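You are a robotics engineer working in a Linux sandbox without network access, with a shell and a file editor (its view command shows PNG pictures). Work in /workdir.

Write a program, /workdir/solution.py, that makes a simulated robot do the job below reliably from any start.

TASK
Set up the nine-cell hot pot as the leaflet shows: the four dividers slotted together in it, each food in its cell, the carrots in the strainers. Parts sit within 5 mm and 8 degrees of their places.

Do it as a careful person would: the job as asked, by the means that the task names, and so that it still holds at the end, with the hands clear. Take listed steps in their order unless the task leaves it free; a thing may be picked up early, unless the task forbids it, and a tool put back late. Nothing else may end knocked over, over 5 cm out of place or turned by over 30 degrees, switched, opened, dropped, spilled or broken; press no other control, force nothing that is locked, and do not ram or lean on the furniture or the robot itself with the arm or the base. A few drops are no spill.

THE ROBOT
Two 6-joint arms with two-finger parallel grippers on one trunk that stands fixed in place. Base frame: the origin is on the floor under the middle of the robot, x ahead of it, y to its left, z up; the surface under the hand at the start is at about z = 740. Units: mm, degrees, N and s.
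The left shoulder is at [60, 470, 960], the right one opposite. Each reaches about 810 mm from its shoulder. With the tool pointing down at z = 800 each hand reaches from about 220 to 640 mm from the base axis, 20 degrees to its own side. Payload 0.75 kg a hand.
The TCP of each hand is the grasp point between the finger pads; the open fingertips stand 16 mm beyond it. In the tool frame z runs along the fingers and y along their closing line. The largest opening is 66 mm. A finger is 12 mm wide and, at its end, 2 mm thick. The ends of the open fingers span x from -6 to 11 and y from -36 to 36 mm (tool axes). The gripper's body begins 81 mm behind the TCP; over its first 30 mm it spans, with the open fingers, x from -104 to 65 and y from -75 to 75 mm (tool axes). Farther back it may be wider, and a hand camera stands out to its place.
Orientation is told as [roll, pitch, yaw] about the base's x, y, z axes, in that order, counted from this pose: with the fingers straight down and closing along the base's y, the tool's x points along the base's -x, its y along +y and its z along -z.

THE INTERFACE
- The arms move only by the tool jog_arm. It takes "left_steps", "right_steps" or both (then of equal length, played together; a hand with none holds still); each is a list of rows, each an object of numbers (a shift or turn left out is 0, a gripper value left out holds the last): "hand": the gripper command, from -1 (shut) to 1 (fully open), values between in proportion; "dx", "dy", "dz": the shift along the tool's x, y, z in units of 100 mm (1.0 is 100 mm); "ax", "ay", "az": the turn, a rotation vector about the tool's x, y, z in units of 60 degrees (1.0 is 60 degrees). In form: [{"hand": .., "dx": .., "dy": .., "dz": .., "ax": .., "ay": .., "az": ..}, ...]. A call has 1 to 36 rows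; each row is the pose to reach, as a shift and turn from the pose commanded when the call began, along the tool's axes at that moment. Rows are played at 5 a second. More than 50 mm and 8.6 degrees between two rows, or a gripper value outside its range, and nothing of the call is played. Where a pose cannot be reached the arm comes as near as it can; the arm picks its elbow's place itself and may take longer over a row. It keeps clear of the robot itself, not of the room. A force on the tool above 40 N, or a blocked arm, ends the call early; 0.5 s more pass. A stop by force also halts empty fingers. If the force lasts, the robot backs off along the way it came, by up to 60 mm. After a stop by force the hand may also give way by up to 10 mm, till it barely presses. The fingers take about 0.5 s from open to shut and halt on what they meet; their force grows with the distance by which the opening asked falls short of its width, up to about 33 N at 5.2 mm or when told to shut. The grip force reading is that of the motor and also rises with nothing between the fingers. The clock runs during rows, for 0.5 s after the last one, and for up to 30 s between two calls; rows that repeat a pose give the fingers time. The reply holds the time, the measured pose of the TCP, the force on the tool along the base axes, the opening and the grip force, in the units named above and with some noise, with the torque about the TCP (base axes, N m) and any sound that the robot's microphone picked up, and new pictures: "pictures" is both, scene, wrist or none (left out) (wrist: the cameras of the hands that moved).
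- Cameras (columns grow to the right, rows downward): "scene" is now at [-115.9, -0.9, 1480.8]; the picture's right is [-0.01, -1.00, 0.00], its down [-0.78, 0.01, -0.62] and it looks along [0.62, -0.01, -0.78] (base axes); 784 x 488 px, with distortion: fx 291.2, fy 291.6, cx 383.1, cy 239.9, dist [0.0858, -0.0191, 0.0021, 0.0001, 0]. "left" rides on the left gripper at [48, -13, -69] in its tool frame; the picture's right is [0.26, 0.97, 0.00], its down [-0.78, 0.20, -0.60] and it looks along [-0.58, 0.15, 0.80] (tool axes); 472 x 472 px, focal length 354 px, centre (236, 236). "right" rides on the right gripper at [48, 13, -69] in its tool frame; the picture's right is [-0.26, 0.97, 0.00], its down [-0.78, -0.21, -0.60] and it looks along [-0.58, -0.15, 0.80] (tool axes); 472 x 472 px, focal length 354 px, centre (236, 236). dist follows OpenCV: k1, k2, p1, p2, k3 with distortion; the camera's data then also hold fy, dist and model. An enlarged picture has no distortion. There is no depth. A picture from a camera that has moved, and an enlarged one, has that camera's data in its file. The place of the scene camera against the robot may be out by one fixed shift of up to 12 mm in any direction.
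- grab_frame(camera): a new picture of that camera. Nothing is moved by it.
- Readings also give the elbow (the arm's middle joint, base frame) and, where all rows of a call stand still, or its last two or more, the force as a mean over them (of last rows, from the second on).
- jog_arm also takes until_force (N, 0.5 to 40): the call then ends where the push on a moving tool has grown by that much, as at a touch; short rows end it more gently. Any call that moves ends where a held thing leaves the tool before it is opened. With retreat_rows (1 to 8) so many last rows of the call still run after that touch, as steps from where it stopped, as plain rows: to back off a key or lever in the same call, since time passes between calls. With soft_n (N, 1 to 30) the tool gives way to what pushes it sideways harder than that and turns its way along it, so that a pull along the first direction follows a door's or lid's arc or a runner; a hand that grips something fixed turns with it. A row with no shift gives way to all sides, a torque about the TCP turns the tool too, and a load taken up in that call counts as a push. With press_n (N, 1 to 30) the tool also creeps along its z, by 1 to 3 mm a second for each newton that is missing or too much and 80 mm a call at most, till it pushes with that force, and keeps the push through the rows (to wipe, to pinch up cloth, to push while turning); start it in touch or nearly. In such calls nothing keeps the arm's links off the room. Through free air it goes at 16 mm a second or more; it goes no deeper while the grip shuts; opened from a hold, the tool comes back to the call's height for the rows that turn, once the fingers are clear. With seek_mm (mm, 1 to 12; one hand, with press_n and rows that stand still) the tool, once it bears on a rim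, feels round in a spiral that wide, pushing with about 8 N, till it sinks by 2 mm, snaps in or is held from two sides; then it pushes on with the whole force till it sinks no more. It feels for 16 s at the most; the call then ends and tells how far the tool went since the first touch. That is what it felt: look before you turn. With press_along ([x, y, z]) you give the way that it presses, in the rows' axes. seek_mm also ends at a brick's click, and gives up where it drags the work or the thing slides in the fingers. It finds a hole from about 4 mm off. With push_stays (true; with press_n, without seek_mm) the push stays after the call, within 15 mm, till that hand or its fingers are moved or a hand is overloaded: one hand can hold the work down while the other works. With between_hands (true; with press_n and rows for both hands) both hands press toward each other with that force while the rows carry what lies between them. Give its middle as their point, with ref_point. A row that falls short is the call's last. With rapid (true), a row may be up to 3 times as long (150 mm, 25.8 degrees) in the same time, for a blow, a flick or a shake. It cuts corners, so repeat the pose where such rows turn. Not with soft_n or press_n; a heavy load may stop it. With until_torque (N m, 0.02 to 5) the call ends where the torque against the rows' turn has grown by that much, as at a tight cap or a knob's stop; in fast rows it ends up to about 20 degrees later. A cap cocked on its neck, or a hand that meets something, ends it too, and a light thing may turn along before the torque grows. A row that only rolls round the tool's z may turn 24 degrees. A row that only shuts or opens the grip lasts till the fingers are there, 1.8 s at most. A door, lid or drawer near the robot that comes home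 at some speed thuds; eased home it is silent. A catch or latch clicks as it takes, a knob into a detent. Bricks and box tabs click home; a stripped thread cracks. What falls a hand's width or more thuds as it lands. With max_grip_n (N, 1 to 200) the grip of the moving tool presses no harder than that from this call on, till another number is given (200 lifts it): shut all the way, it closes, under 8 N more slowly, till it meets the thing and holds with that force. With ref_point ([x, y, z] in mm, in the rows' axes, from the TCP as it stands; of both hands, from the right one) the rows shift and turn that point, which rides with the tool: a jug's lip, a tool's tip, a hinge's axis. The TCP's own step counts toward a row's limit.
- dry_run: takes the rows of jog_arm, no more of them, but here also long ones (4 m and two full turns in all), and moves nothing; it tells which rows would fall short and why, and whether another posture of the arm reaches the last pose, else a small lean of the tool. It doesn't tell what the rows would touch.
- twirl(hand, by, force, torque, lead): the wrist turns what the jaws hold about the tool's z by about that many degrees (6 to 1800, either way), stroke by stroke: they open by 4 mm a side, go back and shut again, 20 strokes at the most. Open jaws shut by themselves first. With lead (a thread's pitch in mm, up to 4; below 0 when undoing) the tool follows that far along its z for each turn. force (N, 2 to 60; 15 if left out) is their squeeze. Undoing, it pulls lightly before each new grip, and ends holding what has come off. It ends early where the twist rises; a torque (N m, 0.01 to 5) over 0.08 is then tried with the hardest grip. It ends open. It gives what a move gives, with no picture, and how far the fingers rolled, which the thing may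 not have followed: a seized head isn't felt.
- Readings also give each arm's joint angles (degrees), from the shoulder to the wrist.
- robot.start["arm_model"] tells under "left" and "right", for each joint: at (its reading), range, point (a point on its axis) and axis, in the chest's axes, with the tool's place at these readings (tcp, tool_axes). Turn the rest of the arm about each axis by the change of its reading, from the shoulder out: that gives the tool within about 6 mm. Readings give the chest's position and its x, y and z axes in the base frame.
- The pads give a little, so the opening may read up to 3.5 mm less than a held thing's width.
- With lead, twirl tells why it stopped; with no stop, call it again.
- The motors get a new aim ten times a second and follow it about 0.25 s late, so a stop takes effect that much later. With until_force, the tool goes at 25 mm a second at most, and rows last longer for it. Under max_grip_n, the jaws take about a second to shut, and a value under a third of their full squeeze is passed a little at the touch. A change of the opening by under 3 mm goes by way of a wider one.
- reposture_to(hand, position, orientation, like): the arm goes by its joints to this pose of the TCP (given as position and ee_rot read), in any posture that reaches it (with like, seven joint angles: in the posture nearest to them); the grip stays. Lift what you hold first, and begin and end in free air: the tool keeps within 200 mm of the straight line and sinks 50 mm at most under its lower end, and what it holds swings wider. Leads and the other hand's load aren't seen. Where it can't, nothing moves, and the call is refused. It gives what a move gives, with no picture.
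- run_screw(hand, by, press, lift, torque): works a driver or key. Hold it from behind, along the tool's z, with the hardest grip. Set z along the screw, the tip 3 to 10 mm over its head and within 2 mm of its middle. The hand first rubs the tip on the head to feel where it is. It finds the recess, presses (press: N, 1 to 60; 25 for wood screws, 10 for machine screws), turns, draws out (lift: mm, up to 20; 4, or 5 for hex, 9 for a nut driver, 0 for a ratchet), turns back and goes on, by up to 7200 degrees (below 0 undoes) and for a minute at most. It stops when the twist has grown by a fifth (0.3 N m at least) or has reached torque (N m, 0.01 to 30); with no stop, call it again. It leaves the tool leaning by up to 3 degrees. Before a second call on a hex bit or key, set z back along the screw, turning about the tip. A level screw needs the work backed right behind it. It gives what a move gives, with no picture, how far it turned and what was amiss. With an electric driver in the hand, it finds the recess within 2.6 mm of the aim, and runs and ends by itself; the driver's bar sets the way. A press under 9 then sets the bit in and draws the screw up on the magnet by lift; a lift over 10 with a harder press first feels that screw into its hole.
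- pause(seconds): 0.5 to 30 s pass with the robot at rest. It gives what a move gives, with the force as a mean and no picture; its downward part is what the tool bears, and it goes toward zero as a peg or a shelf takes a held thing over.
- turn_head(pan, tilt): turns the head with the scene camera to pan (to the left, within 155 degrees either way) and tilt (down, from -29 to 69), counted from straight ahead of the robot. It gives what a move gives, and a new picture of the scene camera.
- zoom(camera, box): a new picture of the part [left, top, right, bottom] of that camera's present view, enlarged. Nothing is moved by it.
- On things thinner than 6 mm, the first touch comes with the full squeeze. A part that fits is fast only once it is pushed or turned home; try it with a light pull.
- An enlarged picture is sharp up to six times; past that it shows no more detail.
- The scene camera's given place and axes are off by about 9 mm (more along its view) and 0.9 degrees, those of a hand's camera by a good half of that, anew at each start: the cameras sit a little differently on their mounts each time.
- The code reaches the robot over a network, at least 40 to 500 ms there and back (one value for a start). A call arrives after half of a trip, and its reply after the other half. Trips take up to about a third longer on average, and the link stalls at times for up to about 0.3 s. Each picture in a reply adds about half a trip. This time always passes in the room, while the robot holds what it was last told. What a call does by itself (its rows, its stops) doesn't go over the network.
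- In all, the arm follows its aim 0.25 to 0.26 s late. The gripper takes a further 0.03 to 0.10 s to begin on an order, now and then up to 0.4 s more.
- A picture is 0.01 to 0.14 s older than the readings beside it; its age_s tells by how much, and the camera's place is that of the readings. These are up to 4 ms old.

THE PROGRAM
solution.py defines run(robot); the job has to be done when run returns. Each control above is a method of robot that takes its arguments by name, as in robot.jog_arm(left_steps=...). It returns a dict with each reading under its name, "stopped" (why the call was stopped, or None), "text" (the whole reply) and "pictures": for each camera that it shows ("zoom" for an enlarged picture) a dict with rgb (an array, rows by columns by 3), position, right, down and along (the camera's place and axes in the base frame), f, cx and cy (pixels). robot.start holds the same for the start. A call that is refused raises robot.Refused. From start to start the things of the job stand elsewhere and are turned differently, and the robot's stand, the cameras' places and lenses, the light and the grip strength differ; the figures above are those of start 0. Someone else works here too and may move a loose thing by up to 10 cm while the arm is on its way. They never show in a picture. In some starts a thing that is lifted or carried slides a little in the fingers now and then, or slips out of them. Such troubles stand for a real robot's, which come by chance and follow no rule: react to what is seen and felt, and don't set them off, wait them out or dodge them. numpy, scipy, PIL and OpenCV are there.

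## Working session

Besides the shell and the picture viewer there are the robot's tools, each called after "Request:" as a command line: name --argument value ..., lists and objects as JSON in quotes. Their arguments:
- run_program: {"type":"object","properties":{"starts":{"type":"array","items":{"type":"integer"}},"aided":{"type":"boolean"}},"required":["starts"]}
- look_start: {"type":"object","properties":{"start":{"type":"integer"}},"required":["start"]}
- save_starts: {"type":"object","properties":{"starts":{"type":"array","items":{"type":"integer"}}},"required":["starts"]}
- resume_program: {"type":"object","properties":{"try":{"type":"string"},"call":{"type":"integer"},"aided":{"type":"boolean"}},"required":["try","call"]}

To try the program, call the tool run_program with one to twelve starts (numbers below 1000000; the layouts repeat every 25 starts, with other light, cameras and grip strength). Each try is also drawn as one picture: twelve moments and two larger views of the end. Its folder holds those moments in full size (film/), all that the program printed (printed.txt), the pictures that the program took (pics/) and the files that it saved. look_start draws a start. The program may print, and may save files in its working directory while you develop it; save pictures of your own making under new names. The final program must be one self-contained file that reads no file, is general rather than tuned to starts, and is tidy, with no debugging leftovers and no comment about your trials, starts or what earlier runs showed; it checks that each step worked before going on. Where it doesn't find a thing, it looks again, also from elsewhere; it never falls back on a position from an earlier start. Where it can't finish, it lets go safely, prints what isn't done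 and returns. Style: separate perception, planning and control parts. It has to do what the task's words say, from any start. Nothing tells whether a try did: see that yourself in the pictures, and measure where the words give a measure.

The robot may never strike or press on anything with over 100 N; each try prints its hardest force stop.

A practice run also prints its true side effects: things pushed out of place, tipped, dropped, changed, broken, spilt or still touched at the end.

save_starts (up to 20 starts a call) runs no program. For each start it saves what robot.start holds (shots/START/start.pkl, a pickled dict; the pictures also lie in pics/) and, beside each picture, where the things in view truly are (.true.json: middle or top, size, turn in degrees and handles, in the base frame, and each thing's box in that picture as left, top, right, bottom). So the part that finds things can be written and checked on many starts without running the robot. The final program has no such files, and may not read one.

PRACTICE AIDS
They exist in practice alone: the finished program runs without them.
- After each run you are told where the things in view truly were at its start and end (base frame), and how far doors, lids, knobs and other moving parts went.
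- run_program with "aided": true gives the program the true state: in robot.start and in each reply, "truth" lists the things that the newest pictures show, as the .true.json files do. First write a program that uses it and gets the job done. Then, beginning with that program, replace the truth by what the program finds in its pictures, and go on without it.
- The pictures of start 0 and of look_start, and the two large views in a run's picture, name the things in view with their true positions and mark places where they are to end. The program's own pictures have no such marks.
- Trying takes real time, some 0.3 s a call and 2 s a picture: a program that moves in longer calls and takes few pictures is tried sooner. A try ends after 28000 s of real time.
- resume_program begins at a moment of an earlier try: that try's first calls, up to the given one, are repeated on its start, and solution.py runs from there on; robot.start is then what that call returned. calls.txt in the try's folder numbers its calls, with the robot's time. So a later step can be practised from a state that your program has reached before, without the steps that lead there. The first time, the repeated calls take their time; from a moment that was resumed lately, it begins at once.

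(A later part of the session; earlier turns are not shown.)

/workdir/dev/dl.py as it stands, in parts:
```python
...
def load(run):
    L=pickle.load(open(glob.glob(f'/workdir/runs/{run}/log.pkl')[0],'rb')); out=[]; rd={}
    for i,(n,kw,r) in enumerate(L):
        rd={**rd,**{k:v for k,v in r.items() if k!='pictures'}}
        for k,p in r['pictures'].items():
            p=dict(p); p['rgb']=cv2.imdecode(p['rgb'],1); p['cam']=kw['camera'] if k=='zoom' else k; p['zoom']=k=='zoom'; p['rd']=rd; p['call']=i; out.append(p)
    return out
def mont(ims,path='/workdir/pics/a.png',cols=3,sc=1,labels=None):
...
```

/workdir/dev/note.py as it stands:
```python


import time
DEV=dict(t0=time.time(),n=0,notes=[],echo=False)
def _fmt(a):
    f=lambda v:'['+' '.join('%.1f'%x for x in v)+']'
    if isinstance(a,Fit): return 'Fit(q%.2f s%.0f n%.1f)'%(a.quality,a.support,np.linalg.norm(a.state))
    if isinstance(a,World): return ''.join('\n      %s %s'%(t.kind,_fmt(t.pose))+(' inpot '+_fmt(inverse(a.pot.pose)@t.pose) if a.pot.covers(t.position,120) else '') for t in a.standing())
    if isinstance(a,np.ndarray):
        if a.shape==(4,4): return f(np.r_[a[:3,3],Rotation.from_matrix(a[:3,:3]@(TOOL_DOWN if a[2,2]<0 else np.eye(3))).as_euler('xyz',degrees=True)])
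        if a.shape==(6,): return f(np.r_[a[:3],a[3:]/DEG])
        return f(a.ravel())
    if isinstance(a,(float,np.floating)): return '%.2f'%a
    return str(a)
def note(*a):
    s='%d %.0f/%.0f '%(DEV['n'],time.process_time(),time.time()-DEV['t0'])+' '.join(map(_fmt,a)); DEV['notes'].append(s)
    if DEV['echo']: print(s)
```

```bash
cd /workdir && cat src/m_control.py src/n_handling.py src/p_job.py
```

```text
# ======================================================================================
# Control: moving soft arms with friction
# ======================================================================================

MAX_OPENING = 66.0
MAX_ROWS = 36


class Trouble(Exception):
    """A step did not work out."""


class Link:
    """The robot's controls, with the newest readings kept."""

    def __init__(self, robot):
        self.robot = robot
        self.readings = dict(robot.start)
        self.moves = 0

    def call(self, name, **arguments):
        try:
            reply = getattr(self.robot, name)(**arguments)
        except self.robot.Refused as refusal:
            raise Trouble(f"{name} was refused: {refusal}") from refusal
        self.readings.update(reply)
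        self.moves += name not in ("zoom", "grab_frame")
        return reply

    def play(self, tracks, opening=None, **options):
        """Plays a list of commanded poses for each drive, all together."""
        fingers = {} if opening is None else {"hand": float(np.clip(2 * opening / MAX_OPENING - 1, -1, 1))}
        for first in range(0, max(map(len, tracks.values())), MAX_ROWS):
            parts = {drive: track[first:first + MAX_ROWS] for drive, track in tracks.items()}
            steps = {drive.side + "_steps": [drive.row(command) | fingers for command in part] for drive, part in parts.items()}
            reply = self.call("jog_arm", **steps, **options)
            stopped = reply["stopped"] or "out of reach" * ("out of reach" in reply["text"])
            for drive, part in parts.items():
                drive.command = drive.reading if stopped else part[-1]
                drive.command_known &= not stopped
            if stopped:
                raise Trouble(f"the move was stopped: {stopped}")


class Friction:
    """Learns how far each joint's command has to lead it: sag plus a band against the motion."""

    PRIOR = np.array([[0, 0, .29, 0], [-.05, -.14, .24, .055], [0, -.15, .25, .055],
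                      [0, 0, .16, 0], [0, 0, .09, 0], [0, 0, .33, 0]]) * DEG
    SPREAD = np.array([[.03, 0, .1, 0], [.15, .05, .15, .02], [.1, .06, .1, .02],
                       [.03, .3, .05, .1], [.03, .3, .05, .1], [.03, .3, .08, 0]]) * DEG
    NOISE = 0.2 * DEG

    def __init__(self):
        self.weights = self.PRIOR.copy()
        self.covariance = np.array([np.diag(s**2) for s in self.SPREAD])

    @staticmethod
    def features(loads, way):
        return np.stack([np.ones(6), loads, way, way * np.abs(loads)], axis=1)

    def lead(self, loads, way):
        return np.sum(self.weights * self.features(loads, way), axis=1)

    def learn(self, loads, way, lead, joints):
        features = self.features(loads, way)
        for j in np.flatnonzero(joints):
            spread = self.covariance[j] @ features[j]
            variance = features[j] @ spread + self.NOISE**2
            surprise = np.clip(lead[j] - self.weights[j] @ features[j], -2.5 * variance**0.5, 2.5 * variance**0.5)
            self.weights[j] += spread * surprise / variance
            self.covariance[j] -= np.outer(spread, spread) / variance


class Drive:
    """Works out the commands that make one arm's readings follow a path."""

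    def __init__(self, link, side):
        self.link, self.side = link, side
        self.chain = Chain(link.readings["arm_model"][side], np.round(link.readings["chest position"]))
        self.friction = Friction()
        self.command = self.reading
        self.command_known = False
        self.way, self.run = np.zeros(6), np.zeros(6)
        self.payload = 0.0

    @property
    def reading(self):
        angles = self.link.readings[self.side + "_ee_rot"]
        rotation = Rotation.from_euler("xyz", angles, degrees=True).as_matrix() @ TOOL_DOWN
        return pose(self.link.readings[self.side + "_position"], rotation)

    @property
    def opening(self):
        return self.link.readings[self.side + "_gripper_width"]

    def loads(self, q):
        return self.chain.loads(q, self.payload)

    def relaxed(self):
        """The command that holds the arm where it stands without pressing on anything."""
        q = self.chain.joints(self.reading)
        self.way = np.zeros(6)
        return self.chain.tool(q + self.friction.lead(self.loads(q), self.way))

    def anchor(self):
        """Gives the arm an absolute command where it stands, since rows count from the command."""
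        command = self.relaxed()
        angles = Rotation.from_matrix(command[:3, :3] @ TOOL_DOWN).as_euler("xyz", degrees=True)
        self.link.call("reposture_to", hand=self.side, position=command[:3, 3].tolist(),
                       orientation=angles.tolist(), like=list(self.link.readings[self.side + "_joint angles"]))
        self.command, self.command_known = command, True

    def row(self, command):
        twist = twist_between(self.command, command) / np.repeat([100, 60 * DEG], 3)
        return dict(zip(("dx", "dy", "dz", "ax", "ay", "az"), twist.tolist()))

    def between(self, a, b, share):
        """A pose on the way from a to b; the wrist turns the way that keeps it within its range."""
        headings = [np.arctan2(*self.chain.to_wrist(p)[1::-1]) for p in (a, b)]
        yaws = [heading + wrap(tool_yaw(p) - heading) for p, heading in zip((a, b), headings)]
        blend = a + (b - a) * share
        return tool_pose(blend[:3, 3], yaws[0] + (yaws[1] - yaws[0]) * share, blend[:3, 2])

    def path(self, stations, speed):
        """Poses for the rows through the stations, easing in and out; speed is in mm a row."""
        stations = [self.reading] + list(stations)
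        lengths = []
        for a, b in zip(stations, stations[1:]):
            angle = 2 * gap(a, self.between(a, b, 0.5))[1] / DEG
            lengths.append(max(gap(a, b)[0] / speed, angle / min(6.0, speed / 3), 1e-3))
        marks = np.r_[0, np.cumsum(lengths)]
        poses = []
        for mark in eased(int(np.ceil(marks[-1])) + 3) * marks[-1]:
            k = min(np.searchsorted(marks, mark) - 1, len(lengths) - 1)
            poses.append(self.between(stations[k], stations[k + 1], (mark - marks[k]) / lengths[k]))
        return poses

    def commands(self, poses):
        """Leads each joint by its sag and friction, so that the readings pass through the poses."""
        track = np.array([self.chain.joints(p) for p in [self.reading] + poses])
        extra = self.chain.joints(self.command) - track[0] - self.friction.lead(self.loads(track[0]), self.way)
        self.run = np.zeros(6)
        commands = []
        for k, q in enumerate(track):
            ahead = track[min(k + 3, len(track) - 1)] - q
            flips = (np.abs(ahead) > 0.05 * DEG) & (np.sign(ahead) != self.way)
            self.way[flips], self.run[flips] = np.sign(ahead[flips]), 0
            step = np.abs(q - track[max(k - 1, 0)])
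            self.run += step
            if self.command_known:
                extra = np.where(flips, 0, extra * np.exp(-step / (1.5 * DEG)))
            commands.append(self.chain.tool(q + extra + self.friction.lead(self.loads(q), self.way)))
        return commands

    def learn_friction(self):
        if self.command_known:
            q = self.chain.joints(self.reading)
            self.friction.learn(self.loads(q), self.way, self.chain.joints(self.command) - q, self.run > 1.2 * DEG)


def eased(count):
    """Shares of a way for so many rows, slow at both ends."""
    pace = np.minimum(1, np.minimum(np.arange(1, count + 1) / 3, np.arange(count, 0, -1) / 4))
    return np.cumsum(pace) / pace.sum()


class Arm(Drive):
    """A drive that is told true poses, with its camera's mount and what its hand holds."""

    def __init__(self, link, side):
        super().__init__(link, side)
        self.calibration = Calibration(self.chain)
        self.mount = self.held = self.grip = None
        outward = np.sign(self.chain.shoulder[1])
        self.rest = tool_pose((300, 480 * outward, 1000), -30 * DEG * outward)

    @property
    def pose(self):
        return self.calibration.true_pose(self.reading)

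    @property
    def held_pose(self):
        return self.pose @ self.grip

    def reaches(self, place, slack=12.0):
        return self.chain.slack(place) > -40 and self.chain.reaches(self.calibration.reading_for(place), slack)

    def strain(self, place):
        """A cost for poses near the end of the arm's reach or of its wrist's roll."""
        return (self.chain.joints(place)[5] / (100 * DEG)) ** 2 + (max(0.0, 40 - self.chain.slack(place)) / 25) ** 2

    def go(self, stations, speed=25.0, opening=None, free=True):
        """Moves through true poses; free tells that it touches nothing at the end."""
        poses = self.path([self.calibration.reading_for(station) for station in stations], speed)
        self.link.play({self: self.commands(poses)}, opening)
        if free:
            self.learn_friction()
        note("go", self.side, stations[-1], "off", self.pose[:3, 3] - stations[-1][:3, 3], gap(self.pose, stations[-1])[1] / DEG)

    def settle(self, goal, distance=1.0, height=3.0, tries=4):
        """Corrects until the hand is that near the goal; a miss in height below the given one is left."""
        for _ in range(tries):
            aim = at_height(goal, self.pose[2, 3]) if abs(self.pose[2, 3] - goal[2, 3]) < height else goal
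            off, turned = gap(self.pose, aim)
            if off < distance and turned < 0.6 * DEG * distance:
                return
            self.go([aim], 4.0, free=False)

    def take(self, thing, grip):
        self.held, self.grip, thing.holder = thing, grip, self
        self.payload = 0.25 if thing.kind in DIVIDERS else 0.04

    def give_up(self):
        self.held.pose, self.held.holder = self.held_pose, None
        self.held, self.payload = None, 0.0

    def set_fingers(self, opening, rows=3, **options):
        self.link.play({self: [self.command] * rows}, opening, **options)


# ======================================================================================
# Control: picking up, setting down and sliding, each checked as it goes
# ======================================================================================

FOOD_GRIP, FULL_GRIP = 8, 200
STAND_OFF = 45.0


class Hands:
    def __init__(self, link, arms, world, sight):
        self.link, self.arms, self.world, self.sight = link, arms, world, sight

    def travel(self, arm, goal, opening=None):
        arm.go(route(self.world, arm, goal, opening or 0), 20 if arm.held else 28, opening)

    def park(self, arm):
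        if gap(arm.pose, arm.rest)[0] > 40:
            self.travel(arm, arm.rest)
        if not arm.command_known:
            arm.anchor()

    def other(self, arm):
        return self.arms[1 - self.arms.index(arm)]

    def watch_pot(self, arm):
        goal = watchpoint(arm, self.world.pot)
        if gap(arm.pose, goal)[0] > 20:
            self.travel(arm, goal, MAX_OPENING)

    def take_bearings(self, arm, thing, yaws, height):
        """Calibrates an arm by looking at a thing from several sides; tells whether any look served."""
        self.park(self.other(arm))
        served = False
        for yaw in yaws:
            goal = viewpoint(arm, at_height(thing.pose, TABLE + 30)[:3, 3], yaw * DEG, height)
            if goal is not None:
                self.travel(arm, goal, MAX_OPENING)
                served |= self.sight.bearings(arm)[1]
        return served

    def look_at(self, arm, thing):
        is_pot = thing is self.world.pot
        view, trusted = self.sight.bearings(arm, [] if is_pot else [thing])
        if not (trusted if is_pot else self.sight.confirm(thing, view, 2 if trusted else 5)):
            raise Trouble(f"the {thing.kind} is not where it was")

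    def reach_around(self, arm, thing, grasp):
        """Brings the open fingers around a thing, looking on the way."""
        def goal(back):
            return thing.pose @ grasp.tool @ pose(-Z * back)

        self.travel(arm, goal(STAND_OFF), grasp.opening)
        for _ in range(3):
            self.look_at(arm, thing)
            if gap(arm.pose, goal(STAND_OFF))[0] < 6:
                break
            arm.go([goal(STAND_OFF)], 8)
        arm.go([goal(27)], 6)
        arm.settle(goal(27), 2, 5)
        arm.go([goal(0)], 6, free=False)
        arm.settle(goal(0), 1.3, 1.5, 3)
        if gap(arm.pose, goal(0))[0] > 4:
            raise Trouble(f"the fingers do not get around the {thing.kind}")

    def check_grip(self, arm, kind, width):
        note("grip", kind, arm.opening, self.link.readings[arm.side + "_grasp_force"])
        if not max(width - 5, 0.6) < arm.opening < width + 3:
            raise Trouble(f"the {kind} is not in the fingers")

    def pick(self, move):
        arm, thing, grasp = move.arm, move.thing, move.grasp
        (self.watch_pot if thing.kind in DIVIDERS else self.park)(self.other(arm))
        self.reach_around(arm, thing, grasp)
        arm.set_fingers(0, 6, max_grip_n=FOOD_GRIP if thing.kind in FOOD_SIZES else FULL_GRIP)
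        self.check_grip(arm, thing.kind, grasp.width)
        arm.take(thing, inverse(grasp.tool))
        arm.go([shifted(arm.pose, Z * 40)], 7, free=False)
        self.check_grip(arm, thing.kind, grasp.width)

    def hover(self, arm, goal, height):
        """Holds the part over its goal, and measures it and the goal from there."""
        def above():
            return shifted(goal @ inverse(arm.grip), Z * height)

        self.travel(arm, above())
        for _ in range(3):
            arm.settle(above(), 2.5, 4)
            watched = arm.held.kind in DIVIDERS
            view, trusted = self.sight.bearings(self.other(arm) if watched else arm)
            if not trusted and self.world.pot.covers(goal[:3, 3], POT_WALL):
                raise Trouble("the pot is not where it was")
            views = [view] + ([self.sight.view_of(arm.held.corners(arm.held_pose))] if watched else [])
            if not self.sight.confirm_held(arm, views):
                raise Trouble(f"the {arm.held.kind} does not show in the fingers")
            distance, angle = gap(arm.pose, above())
            if distance < 4 and angle < 3 * DEG:
                return

    def let_go(self, arm, width):
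        thing = arm.held
        arm.set_fingers(width + 2 * RELEASE_GAP + 8 * (thing.kind not in FOOD_SIZES), 4)
        arm.give_up()

    def put(self, move):
        arm, thing, goal, width = move.arm, move.thing, move.goal, move.grasp.width
        things = self.world.standing()
        height = max(rise_needed(carry(goal, part_points(thing.kind)), things, 25), 10) + 12
        self.hover(arm, goal, height)
        self.check_grip(arm, thing.kind, width)
        tool = goal @ inverse(arm.grip)
        lowest = shifted(tool, Z * release_height(tool, width, things))
        note("put", thing.kind, "drop", lowest[2, 3] - tool[2, 3])
        entry = shifted(tool, Z * (height - 9))
        arm.go([entry], 4)
        arm.settle(entry)
        arm.go([shifted(lowest, Z * 3)], 5, free=False)
        arm.settle(shifted(lowest, Z * 3), 1.2, 3, 2)
        arm.go([lowest], 3, free=False)
        self.let_go(arm, width)
        arm.go([shifted(arm.pose, Z * 50)], 8, free=False)
        thing.pose = goal
        arm.set_fingers(MAX_OPENING, 2)
        view, _ = self.sight.bearings(arm, [thing])
        if not self.sight.confirm(thing, view, 3):
            raise Trouble(f"the {thing.kind} does not stand where it was set down")

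    def slide_pot(self, goal, holds):
        pot = self.world.pot
        for arm in self.arms:
            self.park(arm)
        for arm, grasp in zip(self.arms, holds):
            self.reach_around(arm, pot, grasp)
        self.link.play({arm: [arm.command] * 4 for arm in self.arms}, 0, max_grip_n=FULL_GRIP)
        for arm, grasp in zip(self.arms, holds):
            self.check_grip(arm, "pot", grasp.width)
        places = [slid(pot.pose, goal, share) for share in eased(int(gap(pot.pose, goal)[0] / 8) + 5)]
        grips = {arm: inverse(pot.pose) @ arm.pose for arm in self.arms}
        self.link.play({arm: arm.commands([arm.calibration.reading_for(place @ grip) for place in places])
                        for arm, grip in grips.items()})
        for arm in self.arms:
            note("slid", arm.side, arm.opening, arm.pose @ inverse(grips[arm]), goal)
        self.link.play({arm: [arm.relaxed()] * 2 for arm in self.arms})
        self.world.move(pot, at_height(slid(*(arm.pose @ inverse(grip) for arm, grip in grips.items()), 0.5), TABLE))
        self.link.play({arm: [arm.command] * 3 for arm in self.arms}, holds[0].opening)
        for arm in self.arms:
            arm.go([shifted(arm.pose, Z * 50)], 8, free=False)
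            self.park(arm)


# ======================================================================================
# The job
# ======================================================================================


class Job:
    def __init__(self, robot):
        self.link = Link(robot)
        self.arms = [Arm(self.link, "left"), Arm(self.link, "right")]
        self.world = World([seat.kind for seat in SEATS])
        self.sight = Sight(self.link, self.arms, self.world)
        self.hands = Hands(self.link, self.arms, self.world, self.sight)

    def survey(self):
        for arm in self.arms:
            self.hands.park(arm)
        missing = self.sight.survey([seat.in_pot for seat in SEATS if seat.kind in DIVIDERS])
        note("missing", [thing.kind for thing in missing])
        note("world", self.world)

    def prepare(self):
        for arm in self.arms:
            arm.anchor()
            self.hands.park(arm)
            self.sight.find_camera(arm)
        self.sight.aim_head()
        self.survey()
        for arm, thing in zip(self.arms, (self.world.rack, self.world.tray)):
            self.hands.take_bearings(arm, thing, (-30, 40), 910)
            self.hands.take_bearings(arm, self.world.pot, (0,), 900)

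    def slide(self, wanted):
        goal, holds = plan_slide(self.world, self.arms, wanted)
        self.hands.slide_pot(goal, holds)
        self.survey()

    def fill(self, seat):
        for _ in range(3):
            if seat.occupant(self.world):
                note("misfit", seat.name, seat.misfit(self.world))
                return
            move = plan_move(self.world, self.arms, seat)
            note("move", seat.name, move.arm.side, move.cost, move.thing.pose, move.grasp.tool, move.goal)
            self.hands.pick(move)
            self.hands.put(move)

    def attempt(self, step, *arguments):
        for _ in range(2):
            try:
                return step(*arguments)
            except Trouble as trouble:
                print(trouble)
                note("TROUBLE", trouble)
                for arm in self.arms:
                    if arm.held and arm.opening > 0.6:
                        raise
                    if arm.held:
                        arm.give_up()
                    arm.set_fingers(min(arm.opening + 8, MAX_OPENING))
                self.survey()

    def work(self):
        self.prepare()
        home = self.world.pot.pose
        self.attempt(self.slide, WORKPLACE)
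        for arm in self.arms[::-1]:
            self.hands.take_bearings(arm, self.world.pot, (-45, 0, 45), 880)
        for seat in SEATS:
            self.attempt(self.fill, seat)
        self.survey()
        self.slide(home)


def run(robot):
    Job(robot).work()
```

```bash
cd /workdir; cat dev/replay.py; cat dev/dl.py; cat dev/tplan.py; ls dev runs
```

```text
"""replay.py RUN [first last]: replays a try's log; draws the fits made at these calls."""
from hv import *
class End(Exception): pass
class Replay:
    Refused=KeyError
    def __init__(s,run):
        s.L=pickle.load(open(f'/workdir/runs/{run}/log.pkl','rb')); s.i=0; s.start=s.get(0); s.last=s.start
    def get(s,i):
        r=dict(s.L[i][2]); r['pictures']={k:dict(p,rgb=cv2.imdecode(p['rgb'],1)) for k,p in r['pictures'].items()}; DEV['n']=i; return r
    def __getattr__(s,n):
        def f(**kw):
            if s.i+1>=len(s.L): raise End
            if n=='jog_arm' and s.L[s.i+1][0]!=n: print('   (extra jog)'); return s.last
            acc={}
            while True:
                s.i+=1
                if s.i>=len(s.L) or s.i>DEV.get('last',1e9): raise End
                r=s.get(s.i); acc.update(r)
                if s.L[s.i][0]=='jog_arm': s.last=r
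                if s.L[s.i][0]==n: return acc
                print('   (skipped',s.i,s.L[s.i][0],')')
        return f
if __name__=='__main__':
    run=sys.argv[1]; want=list(map(int,sys.argv[2:])); ims=[]; lab=[]; _fs=fit_shape; import lib
    def fs(views,shape,guess,spread,boxes=(),effort=1):
        f=_fs(views,shape,guess,spread,boxes,effort)
        if DEV['n'] in want:
            for v in views: ims.append(draw(v,shape,f.pose,boxes=boxes,S=1.5,gamma=.7)); lab.append('%d %s'%(DEV['n'],lib._fmt(f)))
        return f
    lib.fit_shape=fs; DEV['last']=max(want or [1e9]); DEV['echo']=not want
    try: lib.run(Replay(run))
    except (End,Trouble) as e: print('end',e)
    if ims: mont(ims,cols=min(len(ims),2),labels=lab)
import pickle,sys,glob,os,numpy as np,cv2
np.set_printoptions(precision=2,suppress=True,linewidth=190)
def load(run):
    L=pickle.load(open(glob.glob(f'/workdir/runs/{run}/log.pkl')[0],'rb')); out=[]; rd={}
    for i,(n,kw,r) in enumerate(L):
        rd={**rd,**{k:v for k,v in r.items() if k!='pictures'}}
        for k,p in r['pictures'].items():
            p=dict(p); p['rgb']=cv2.imdecode(p['rgb'],1); p['cam']=kw['camera'] if k=='zoom' else k; p['zoom']=k=='zoom'; p['rd']=rd; p['call']=i; out.append(p)
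    return out
def mont(ims,path='/workdir/pics/a.png',cols=3,sc=1,labels=None):
    ims=[cv2.resize(i,None,fx=sc,fy=sc,interpolation=cv2.INTER_AREA if sc<1 else cv2.INTER_CUBIC) for i in ims]
    w=max(i.shape[1] for i in ims); h=max(i.shape[0] for i in ims); W=np.zeros((h*((len(ims)+cols-1)//cols),w*cols,3),np.uint8)
    for k,i in enumerate(ims):
        i=np.ascontiguousarray(i)
        if labels is not None: cv2.putText(i,str(labels[k]),(3,13),0,.45,(255,255,0),1)
        W[h*(k//cols):h*(k//cols)+i.shape[0],w*(k%cols):w*(k%cols)+i.shape[1]]=i
    cv2.imwrite(path,W[...,::-1])
from hv import *
LAY=pickle.load(open('lay.pkl','rb'))
class R: start=pickle.load(open('../shots/0/start.pkl','rb'))
def mkworld(s):
    J=Job(R); W=J.world; sc=tscene(LAY[s]); 
    for k,p in sc:
        if k=='pot': W.pot.pose=p
        else: next(t for t in W.parts if t.kind==k and t.pose is None).pose=p@flat_pose(0,0,0,np.pi/2*(k in FOOD_SIZES))
    d=[p for k,p in sc if k in DIVIDERS]; W.rack.pose=flat_pose(*np.mean(d,0)[:2,3],740,yaw_of(d[0]))
    f=np.array([p[:3,3] for k,p in sc if k in FOOD_SIZES]); c=f.mean(0); z=(f-c)@[1,1j,0]; W.tray.pose=flat_pose(*c[:2],740,np.angle(-np.sum(z**4))/4)
    return J
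if __name__=='__main__':
  for s in map(int,sys.argv[1:]):
    J=mkworld(s); W=J.world; home=W.pot.pose
    g,h=plan_slide(W,J.arms,WORKPLACE); note('START',s,'slide',home,g,*[x.tool for x in h]); W.move(W.pot,g)
    for seat in SEATS:
        for _ in range(3):
            if seat.occupant(W): break
            m=plan_move(W,J.arms,seat)
            if m is None: note('NONE',seat.name); break
            note(seat.name,m.arm.side,m.cost,'from',m.thing.pose@m.grasp.tool,'to',m.goal@m.grasp.tool,'drop',release_height(m.goal@m.grasp.tool,m.grasp.width,W.standing([m.thing]))); m.thing.pose=m.goal
    g,h=plan_slide(W,J.arms,home); note('back',g)
dev:
anj.py
base0.py
div.py
dl.py
ed.py
fing.pkl
fing.py
food.py
foodg.pkl
gen.py
geo.py
hv.py
jd.py
kin0.py
kin1.pkl
kin1.py
kin2.py
kin3.py
lay.pkl
lib.py
log.py
mont.py
mounts.pkl
note.py
potG.pkl
potG2.pkl
potfit.py
potfits.pkl
potgeo.py
replay.py
t.pkl
t1.py
t2.py
tplan.py
tsurvey.py

runs:
003_start1
004_start0
005_start0
006_start0
007_start0
008_start1
009_start1
010_start0
011_start0
011_start16
011_start5
012_start0
012_start5
013_start0
013_start1
013_start5
```

```bash
cd /workdir && cat runs/013_start5/notes.txt | cut -c1-190 | sed -n '60,400p' | grep -v "^      " | tail -n 150
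```

```text
48 29/135 standing carrot Fit(q0.76 s21 n0.0) 0.71 [-0.0 0.0 0.0 0.0 0.0 0.0]
48 29/135 standing mushroom Fit(q0.61 s19 n0.0) 0.72 [-0.0 -0.0 0.0 0.0 0.0 0.1]
48 29/135 standing mushroom Fit(q0.61 s22 n0.0) 0.70 [-0.0 -0.0 0.0 0.0 0.0 0.0]
48 29/135 missing []
48 29/135 world 
49 29/139 go right [240.7 -1.4 880.0 0.0 0.0 14.6] off [1.7 -0.5 -0.7] 0.27
50 29/140 bearings right Fit(q0.78 s83 n0.8) [-0.6 1.3 -0.3 0.0 0.2 0.0]
51 29/142 go right [265.3 -67.7 880.0 0.0 0.0 59.6] off [0.9 0.3 0.4] 0.18
52 29/143 bearings right Fit(q0.74 s120 n1.1) [-0.2 -0.1 -0.6 -0.4 0.1 -0.0]
53 29/145 go right [329.6 -97.1 880.0 0.0 0.0 104.6] off [0.3 -0.6 0.6] 0.28
54 29/146 bearings right Fit(q0.81 s95 n0.6) [-0.3 0.3 -0.1 0.1 0.1 0.1]
55 29/149 go right [300.0 -480.0 1000.0 0.0 0.0 30.0] off [-0.5 1.1 -0.0] 0.39
56 30/151 go left [327.8 78.5 880.0 0.0 0.0 -105.1] off [-0.2 -0.5 -0.6] 0.18
57 30/152 bearings left Fit(q0.72 s85 n0.6) [0.6 0.2 -0.3 0.1 -0.0 -0.1]
58 30/154 go left [270.4 50.5 880.0 0.0 0.0 -60.1] off [0.5 0.1 -2.4] 0.29
59 30/155 bearings left Fit(q0.69 s146 n0.6) [0.1 0.2 0.3 -0.1 0.2 0.0]
60 30/158 go left [249.6 -10.0 880.0 0.0 0.0 -15.1] off [-0.8 -0.1 0.8] 0.17
61 30/158 bearings left Fit(q0.72 s111 n0.6) [0.2 0.5 -0.4 -0.0 0.1 -0.0]
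61 31/159 move the lower divider at cell (+0.5, +0) left 0.16 [566.1 355.2 776.7 0.3 -0.0 -12.8] [2.8 -0.0 25.0 0.0 0.0 -0.0] [371.0 -5.1 771.0 -0.0 -0.0 -90.5]
62 31/162 go right [330.8 -239.8 915.0 0.0 -31.0 89.5] off [0.4 -0.4 0.2] 0.21
63 31/166 go left [568.7 354.2 846.7 0.3 -0.0 -12.8] off [0.2 -0.5 0.2] 0.15
64 31/167 bearings left Fit(q0.61 s22 n1.2) [0.1 0.4 -1.1 -0.3 0.0 -0.1]
64 31/167 standing lower divider Fit(q0.61 s29 n1.0) 1 [-0.4 0.9 -0.0 0.8 -0.0 0.2]
65 31/168 go left [568.4 354.6 828.6 1.1 -0.0 -12.6] off [0.5 0.1 0.8] 0.20
66 31/170 go left [568.5 355.1 801.6 1.1 -0.0 -12.6] off [-0.3 -0.1 -0.1] 0.11
67 31/172 grip lower divider 1.30 32.90
68 31/175 go left [567.9 354.7 839.8 1.1 0.1 -12.6] off [0.0 0.2 -4.5] 0.77
68 31/175 grip lower divider 1.30 32.10
69 31/181 go left [370.9 -7.9 868.0 -0.0 -0.0 -90.5] off [-1.0 -0.8 -0.7] 0.30
70 31/183 bearings right Fit(q0.73 s168 n1.0) [-0.6 0.2 -0.8 0.1 0.1 0.1]
71 32/185 held lower divider Fit(q0.62 s49 n1.4) [-0.3 0.4 -3.6 0.4 -0.1 0.2]
71 32/185 grip lower divider 1.30 32.80
71 32/185 put lower divider drop 0.00
72 32/187 go left [370.6 -7.7 855.4 0.4 0.1 -90.4] off [1.1 0.4 2.1] 0.14
73 32/189 go left [370.6 -7.7 857.5 0.4 0.1 -90.4] off [1.1 0.2 -2.1] 0.26
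74 32/190 go left [370.6 -7.7 855.4 0.4 0.1 -90.4] off [-1.5 0.7 -1.3] 0.31
75 32/192 go left [370.6 -7.7 854.1 0.4 0.1 -90.4] off [1.2 -1.4 -0.9] 0.29
76 32/193 go left [370.6 -7.7 853.2 0.4 0.1 -90.4] off [1.3 -0.7 -3.9] 0.24
77 32/197 go left [370.6 -7.7 795.4 0.4 0.1 -90.4] off [0.4 0.8 -1.8] 0.38
78 32/199 go left [370.6 -7.7 792.4 0.4 0.1 -90.4] off [0.9 0.8 -0.1] 0.21
80 32/202 go left [371.8 -7.4 842.3 0.6 0.1 -90.4] off [-0.2 -0.1 -4.1] 0.52
82 32/203 bearings left Fit(q0.69 s91 n0.9) [-0.4 -0.3 -0.5 -0.1 0.2 -0.1]
82 32/204 standing lower divider Fit(q0.76 s36 n0.5) 1 [-1.0 0.6 -0.3 -0.0 0.1 -0.0]
82 32/204 misfit the lower divider at cell (+0.5, +0) 0.25
82 32/204 move the lower divider at cell (-0.5, +0) left 0.08 [550.4 286.7 776.8 0.1 0.1 -12.8] [2.8 -0.0 25.0 0.0 0.0 -0.0] [295.0 -4.5 771.0 -0.0 -0.0 -90.5]
83 32/207 go left [553.2 286.0 846.8 0.1 0.1 -12.8] off [-0.1 -0.6 1.3] 0.28
84 33/208 bearings left Fit(q0.68 s37 n1.8) [-0.4 -0.8 0.5 -0.6 0.2 0.1]
84 33/208 standing lower divider Fit(q0.60 s30 n1.1) 1 [0.3 0.4 0.3 1.2 -0.0 -0.1]
85 33/209 go left [553.3 285.3 829.1 1.3 0.0 -12.8] off [0.5 0.7 -0.2] 0.12
86 33/211 go left [553.4 285.9 802.1 1.3 0.0 -12.8] off [0.4 -0.8 0.1] 0.19
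87 33/214 grip lower divider 1.40 32.70
88 33/219 go left [553.9 285.2 841.6 1.5 -0.1 -12.7] off [-1.1 -0.6 -3.8] 0.35
88 33/219 grip lower divider 1.40 33.30
89 33/226 go left [294.9 -7.3 868.0 -0.0 -0.0 -90.5] off [-0.5 -1.9 -0.1] 0.30
90 33/228 bearings right Fit(q0.74 s191 n0.3) [-0.1 0.2 0.1 0.1 0.0 0.0]
91 33/230 held lower divider Fit(q0.66 s46 n0.7) [0.9 -0.1 -1.1 0.4 -0.0 0.2]
91 33/230 grip lower divider 1.40 32.60
91 33/230 put lower divider drop 0.00
92 33/232 go left [295.1 -8.2 857.9 0.4 0.0 -90.3] off [1.1 0.3 0.8] 0.22
93 33/234 go left [295.1 -8.2 858.7 0.4 0.0 -90.3] off [-0.5 -0.5 -1.0] 0.11
94 33/239 go left [295.1 -8.2 797.9 0.4 0.0 -90.3] off [-0.5 0.8 3.4] 0.35
95 33/241 go left [295.1 -8.2 797.9 0.4 0.0 -90.3] off [-0.2 0.2 3.3] 0.15
96 33/244 go left [295.1 -8.2 797.9 0.4 0.0 -90.3] off [0.2 -0.8 3.5] 0.27
97 33/248 go left [295.1 -8.2 794.9 0.4 0.0 -90.3] off [0.4 -1.3 6.3] 0.56
99 33/251 go left [292.9 -6.1 837.3 0.1 0.3 -90.6] off [0.4 0.2 -3.8] 0.27
101 33/253 bearings left Fit(q0.65 s63 n0.6) [0.2 -0.5 -0.1 0.0 0.1 -0.1]
101 33/253 standing lower divider Fit(q0.76 s38 n0.4) 1 [0.8 0.1 -0.3 -0.1 0.1 0.1]
101 33/253 misfit the lower divider at cell (-0.5, +0) 0.18
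101 34/253 move the upper divider at cell (+0, -0.5) left 0.71 [558.5 321.1 777.0 0.8 -0.0 -12.8] [2.2 0.0 25.2 0.0 -5.0 -0.0] [332.6 -42.8 771.0 0.0 0.0 -0.5]
102 34/257 go left [556.6 320.5 847.0 0.8 -5.0 -12.9] off [-0.7 -1.9 0.9] 0.30
103 34/258 bearings left Fit(q0.74 s19 n1.5) [0.4 0.7 -1.2 0.2 0.1 0.1]
103 34/258 standing upper divider Fit(q0.71 s32 n0.6) 1 [-0.6 0.2 0.1 -0.6 -0.0 -0.0]
104 34/260 go left [557.7 321.3 829.1 0.2 -5.1 -12.8] off [-0.6 1.0 -0.5] 0.38
105 34/262 go left [560.1 320.8 802.3 0.2 -5.1 -12.8] off [0.5 0.6 -0.0] 0.14
106 34/265 grip upper divider 1.50 33.10
107 34/268 go left [560.7 321.2 841.5 -0.0 -5.1 -12.8] off [-0.6 0.3 -4.0] 0.51
107 34/268 grip upper divider 1.50 33.20
108 34/274 go left [334.8 -42.8 868.2 -0.0 -5.0 -0.5] off [-0.2 -0.1 -0.5] 0.25
109 34/275 bearings right Fit(q0.71 s112 n0.2) [0.1 -0.0 0.0 0.0 -0.0 0.1]
110 35/276 held upper divider Fit(q0.66 s56 n1.1) [0.1 0.1 -2.7 0.4 0.5 0.2]
110 35/276 grip upper divider 1.50 33.00
110 35/276 put upper divider drop 0.00
111 35/279 go left [335.1 -42.9 856.5 0.4 -5.5 -0.3] off [-0.5 0.5 -3.2] 0.25
112 35/281 go left [335.1 -42.9 856.5 0.4 -5.5 -0.3] off [0.3 -1.1 3.3] 0.44
113 35/283 go left [335.1 -42.9 856.5 0.4 -5.5 -0.3] off [1.1 -0.8 3.0] 0.28
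114 35/285 go left [335.1 -42.9 856.5 0.4 -5.5 -0.3] off [-0.5 1.0 -5.7] 0.30
115 35/287 go left [335.1 -42.9 856.5 0.4 -5.5 -0.3] off [-0.3 -1.4 3.6] 0.30
116 35/292 go left [335.1 -42.9 796.5 0.4 -5.5 -0.3] off [-0.8 0.7 -1.1] 0.47
117 35/294 go left [335.1 -42.9 793.5 0.4 -5.5 -0.3] off [-0.2 -0.5 0.4] 0.21
119 35/297 go left [335.1 -43.5 843.5 0.1 -5.4 -0.3] off [1.1 0.3 -5.7] 0.60
121 35/298 bearings left Fit(q0.66 s70 n0.8) [-0.3 0.6 -0.4 0.1 0.0 0.0]
121 35/298 standing upper divider Fit(q0.70 s26 n4.3) 1 [-0.0 2.5 -0.0 4.8 0.0 -0.1]
121 35/298 misfit the upper divider at cell (+0, -0.5) 0.60
121 35/298 move the upper divider at cell (+0, +0.5) left 0.34 [542.6 252.4 776.9 0.0 0.1 -12.7] [2.8 0.0 25.0 0.0 0.0 0.0] [333.3 33.2 771.0 0.0 0.0 -0.5]
122 35/301 go left [545.4 251.8 846.9 0.0 0.1 -12.7] off [-0.6 -0.4 0.7] 0.39
123 35/302 bearings left Fit(q0.88 s14 n2.1) [0.6 -1.3 -1.3 -0.2 0.2 0.0]
123 35/302 standing upper divider Fit(q0.74 s34 n0.4) 1 [-0.5 -0.6 0.1 0.3 -0.0 0.0]
124 35/303 go left [544.8 251.1 829.0 0.3 0.0 -12.7] off [1.0 0.4 -0.1] 0.28
125 35/305 go left [544.8 251.2 802.0 0.3 0.0 -12.7] off [0.1 0.5 0.1] 0.16
126 35/307 grip upper divider 1.20 32.70
127 35/309 go left [544.8 252.0 841.7 0.1 0.1 -12.5] off [-0.2 -0.2 -4.5] 0.46
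127 35/309 grip upper divider 1.20 33.20
128 36/313 go left [336.1 33.2 868.0 0.0 0.0 -0.5] off [0.5 0.4 -1.0] 0.27
129 36/314 bearings right Fit(q0.67 s140 n0.5) [0.0 -0.0 0.5 0.0 0.0 0.0]
130 36/315 held upper divider Fit(q0.67 s62 n0.8) [-1.0 -0.1 -1.7 0.2 0.0 0.3]
130 36/315 grip upper divider 1.20 33.50
130 36/315 put upper divider drop 0.00
131 36/317 go left [335.1 33.3 857.3 0.2 -0.0 -0.3] off [-0.2 0.6 -1.6] 0.15
132 36/320 go left [335.1 33.3 797.3 0.2 -0.0 -0.3] off [-0.3 -0.6 -1.1] 0.09
133 36/323 go left [335.1 33.3 794.3 0.2 -0.0 -0.3] off [-0.3 0.2 -0.1] 0.19
135 36/326 go left [334.6 34.3 844.2 0.4 0.0 -0.4] off [-0.0 0.9 -3.6] 0.48
137 36/328 bearings left Fit(q0.54 s59 n1.7) [-0.4 -1.3 -0.9 -0.1 0.3 -0.1]
137 36/328 standing upper divider Fit(q0.72 s27 n3.1) 1 [-0.0 1.1 -0.0 3.5 0.0 -0.0]
137 36/328 misfit the upper divider at cell (+0, +0.5) 0.44
137 38/329 move the strainer at cell (+0, +1) right 16.50 [741.4 -301.6 740.0 0.0 0.0 -60.9] [28.5 -5.7 90.3 0.0 35.0 -90.0] [355.0 -280.0 740.0 0.0 0.0 -30.9]
138 38/333 go left [300.0 480.0 1000.0 0.0 0.0 -30.0] off [-0.8 -1.1 -0.4] 0.25
140 38/340 go right [727.7 -341.8 867.2 0.0 35.0 -150.9] off [-0.3 -0.5 0.5] 0.14
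141 38/340 bearings right Fit(q0.56 s23 n0.8) [0.3 0.4 0.3 0.1 0.2 -0.0]
141 38/340 standing strainer Fit(q0.69 s27 n0.3) 0.74 [0.3 -0.5 0.0 0.0 0.0 -0.5]
142 38/342 go right [736.2 -337.2 852.4 0.0 35.0 -151.4] off [0.7 0.0 0.9] 0.28
143 38/343 go right [749.8 -329.8 830.3 0.0 35.0 -151.4] off [0.1 0.0 1.3] 0.15
144 38/345 grip strainer 10.80 32.70
145 38/347 go right [749.8 -329.6 871.6 0.2 34.9 -151.4] off [0.8 0.3 1.3] 0.16
145 38/347 grip strainer 10.80 33.00
146 38/352 go right [376.5 -299.6 852.3 0.0 35.0 -120.9] off [-0.7 0.3 -1.9] 0.42
147 38/353 bearings right Fit(q0.72 s33 n0.9) [0.3 0.4 0.8 0.0 0.2 0.1]
147 38/353 held strainer Fit(q0.73 s18 n0.9) [-1.4 0.1 2.0 0.2 0.0 -0.2]
148 38/355 go right [376.5 -299.5 854.7 0.1 35.0 -121.1] off [-1.5 -0.8 -1.4] 0.35
149 38/355 bearings right Fit(q0.72 s32 n0.4) [-0.0 0.1 0.4 0.0 0.0 -0.0]
149 39/355 held strainer Fit(q0.73 s18 n0.3) [-0.1 0.0 0.1 0.1 0.2 -0.2]
149 39/355 grip strainer 10.80 32.60
149 39/355 put strainer drop 0.00
150 39/357 go right [376.4 -299.5 845.9 0.1 34.8 -121.3] off [0.0 -0.2 -0.2] 0.31
151 39/359 go right [376.4 -299.5 835.9 0.1 34.8 -121.3] off [-0.1 -0.4 -0.5] 0.22
152 39/360 go right [376.4 -299.5 832.9 0.1 34.8 -121.3] off [-0.4 -0.0 0.6] 0.18
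154 39/363 go right [375.9 -299.8 883.2 0.4 34.7 -121.0] off [-1.0 -0.3 0.0] 0.07
156 39/364 bearings right Fit(q0.71 s51 n0.5) [-0.3 0.1 0.1 0.1 -0.0 -0.1]
156 39/364 standing strainer Fit(q0.81 s35 n0.3) 0.97 [0.5 0.7 0.0 0.0 0.0 -0.2]
156 39/364 move the strainer at cell (+0, +1) right 3.34 [355.8 -279.7 740.0 0.0 0.0 -31.1] [29.7 0.0 93.5 0.0 -15.0 -0.0] [333.7 71.2 744.0 0.0 0.0 89.5]
157 39/367 go right [371.2 -289.0 877.0 0.0 -15.0 -31.1] off [0.1 -0.3 -0.3] 0.22
158 39/368 bearings right Fit(q0.70 s49 n1.2) [-0.6 0.1 0.4 0.4 0.1 -0.0]
158 40/368 standing strainer Fit(q0.79 s29 n0.2) 0.99 [-0.3 0.0 0.0 0.0 0.0 0.5]
159 40/369 go right [375.1 -291.0 859.6 0.0 -15.0 -30.6] off [-0.5 -0.3 -1.8] 0.21
160 40/371 go right [381.1 -294.6 833.5 0.0 -15.0 -30.6] off [-0.6 -0.3 -0.7] 0.31
161 40/372 grip strainer 13.00 33.00
162 40/374 go right [380.9 -294.7 872.6 -0.1 -15.0 -30.6] off [1.2 -0.1 0.7] 0.56
162 40/374 grip strainer 13.00 33.20
163 40/379 go right [333.9 100.9 908.5 0.0 -15.0 89.5] off [-0.3 0.1 0.7] 0.19
164 40/380 bearings right Fit(q0.00 s0 n0.0) [0.0 0.0 0.0 0.0 0.0 0.0]
164 40/380 TROUBLE the pot is not where it was
```

View /workdir/start0/pics/000_scene.png

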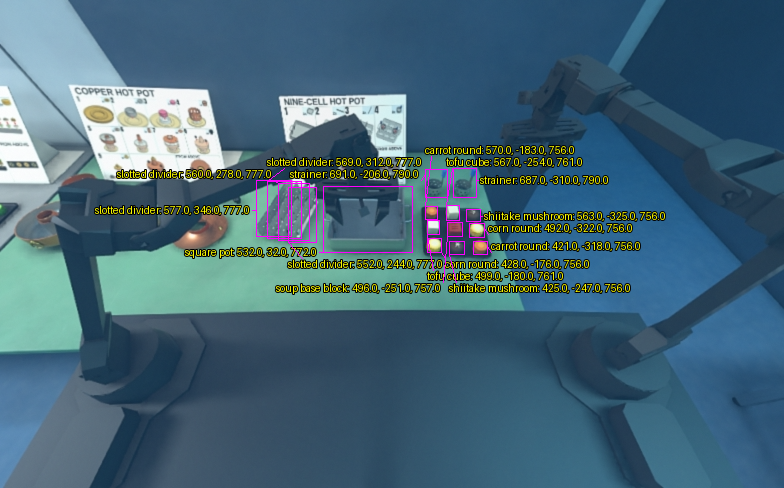

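```bash
cd /workdir/dev && python -c "
from dl import *
P=load('013_start5'); c={p['call']:p for p in P}
print([(p['call'],p['cam']) for p in P])
P1=load('013_start1'); print([(p['call'],p['cam']) for p in P1][:30])
ks=[147,164,158,137]
l=[p for p in P1 if p['cam']=='left'][2:4]
mont([c[k]['rgb'] for k in ks]+[p['rgb'] for p in l],cols=3,labels=ks+[p['call'] for p in l])
"; cat hv.py lib.py
```

```text
[(0, 'scene'), (0, 'right'), (0, 'left'), (3, 'left'), (6, 'right'), (7, 'scene'), (8, 'scene'), (9, 'scene'), (10, 'scene'), (11, 'scene'), (12, 'scene'), (13, 'scene'), (14, 'scene'), (16, 'left'), (18, 'left'), (20, 'left'), (23, 'right'), (25, 'right'), (27, 'right'), (30, 'left'), (34, 'right'), (45, 'scene'), (46, 'scene'), (47, 'scene'), (48, 'scene'), (50, 'right'), (52, 'right'), (54, 'right'), (57, 'left'), (59, 'left'), (61, 'left'), (64, 'left'), (70, 'right'), (71, 'scene'), (82, 'left'), (84, 'left'), (90, 'right'), (91, 'scene'), (101, 'left'), (103, 'left'), (109, 'right'), (110, 'scene'), (121, 'left'), (123, 'left'), (129, 'right'), (130, 'scene'), (137, 'left'), (141, 'right'), (147, 'right'), (149, 'right'), (156, 'right'), (158, 'right'), (164, 'right')]
[(0, 'scene'), (0, 'right'), (0, 'left'), (3, 'left'), (6, 'right'), (7, 'scene'), (8, 'scene'), (9, 'scene'), (10, 'scene'), (11, 'scene'), (12, 'scene'), (13, 'scene'), (14, 'scene'), (15, 'scene'), (17, 'left'), (19, 'left'), (21, 'left'), (24, 'right'), (26, 'right'), (28, 'right'), (31, 'left'), (38, 'right'), (52, 'scene'), (53, 'scene'), (54, 'scene'), (55, 'scene'), (57, 'right'), (59, 'right'), (61, 'right'), (64, 'left')]
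from gen import *
FG,MOUNTS=pickle.load(open('/workdir/dev/mounts.pkl','rb'))
def fingers(o):
    return [np.array([(x,sy*(o/2+y),16-h) for h in(0,20,40,55) for x in(-1.7-.35*h,8.1+.21*h) for y in(.1*h,2+.44*h)]) for sy in(-1,1)]
def hview(p,run):
    v=View(p)
    if p['cam']!='scene':
        M,Mt=MOUNTS[run,p['cam']]; v.tool=v.told@inverse(M); v.pose=v.tool@Mt
        for f in fingers(p['rd'][p['cam']+'_gripper_width']): v.block(carry(v.tool,f),4)
    return v
def hspread(v,g,a,b):
    # spread of twist in object frame g caused by tool error
    T=inverse(g)@(v.tool if hasattr(v,'tool') else v.pose); R=T[:3,:3]; p=T[:3,3]; K=np.cross(np.eye(3),p)
    return np.block([[R,K@R],[np.zeros((3,3)),R]])@spread_of(a,b)
KIND={'square pot':'pot','strainer':'strainer','tofu cube':'tofu','soup base block':'soup','corn round':'corn','carrot round':'carrot','shiitake mushroom':'mushroom'}
def tscene(truth,kinds=None):
    L=[]
    for t in truth:
        if t['name']=='slotted divider': k='lower divider' if t['tilt']<90 else 'upper divider'; p=flat_pose(*t['centre'],t['yaw']*DEG)
        elif t['name'] in KIND:
            k=KIND[t['name']]; p=flat_pose(*t['centre'][:2],min(t['foot_top_z'][0],743.5),(t['yaw']+90*(k=='pot'))*DEG)
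            if k=='strainer': p=p@pose((-2.5,0,0))
        else: continue
        if kinds is None or k in kinds: L.append((k,p))
    return L
import glob,sys,time
sys.path.insert(0,'/workdir/dev')
for _f in sorted(glob.glob('/workdir/src/*.py')): exec(compile(open(_f).read(),_f,'exec'))
exec(open('/workdir/dev/note.py').read()); DEV['echo']=True
from dl import *
def rd(p,s): r=p['rd']; return pose(r[s+'_position'],Rotation.from_euler('xyz',r[s+'_ee_rot'],degrees=True).as_matrix()@TOOL_DOWN)
def draw(view,shape,place,im=None,S=1,boxes=(),gamma=.8):
    if im is None:
        im=(255*(view.rgb/255)**gamma).astype('u1'); im[(view.blocked>0)]//=2
        im=cv2.resize(im,None,fx=S,fy=S,interpolation=cv2.INTER_CUBIC)
    pr=Probe(view,shape,place,spread_of(.01,.01),boxes)
    if len(pr.ends)==0: return im
    m,s,t=pr.match(place[None],0)
    for e,k in zip(view.project(carry(place,pr.ends)),s[0]/pr.weight):
        a=((e[0]*.8+e[1]*.2+.5)*S-.5)*16; b=((e[0]*.2+e[1]*.8+.5)*S-.5)*16
        cv2.line(im,tuple(a.astype(int)),tuple(b.astype(int)),(255,255,0) if k>.3 else (255,0,0),1,cv2.LINE_AA,4)
    return im
def tw(t): return np.r_[t[:3],t[3:]/DEG]
def P6(p): return np.r_[p[:3,3],Rotation.from_matrix(p[:3,:3]).as_euler('xyz',degrees=True)]
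```

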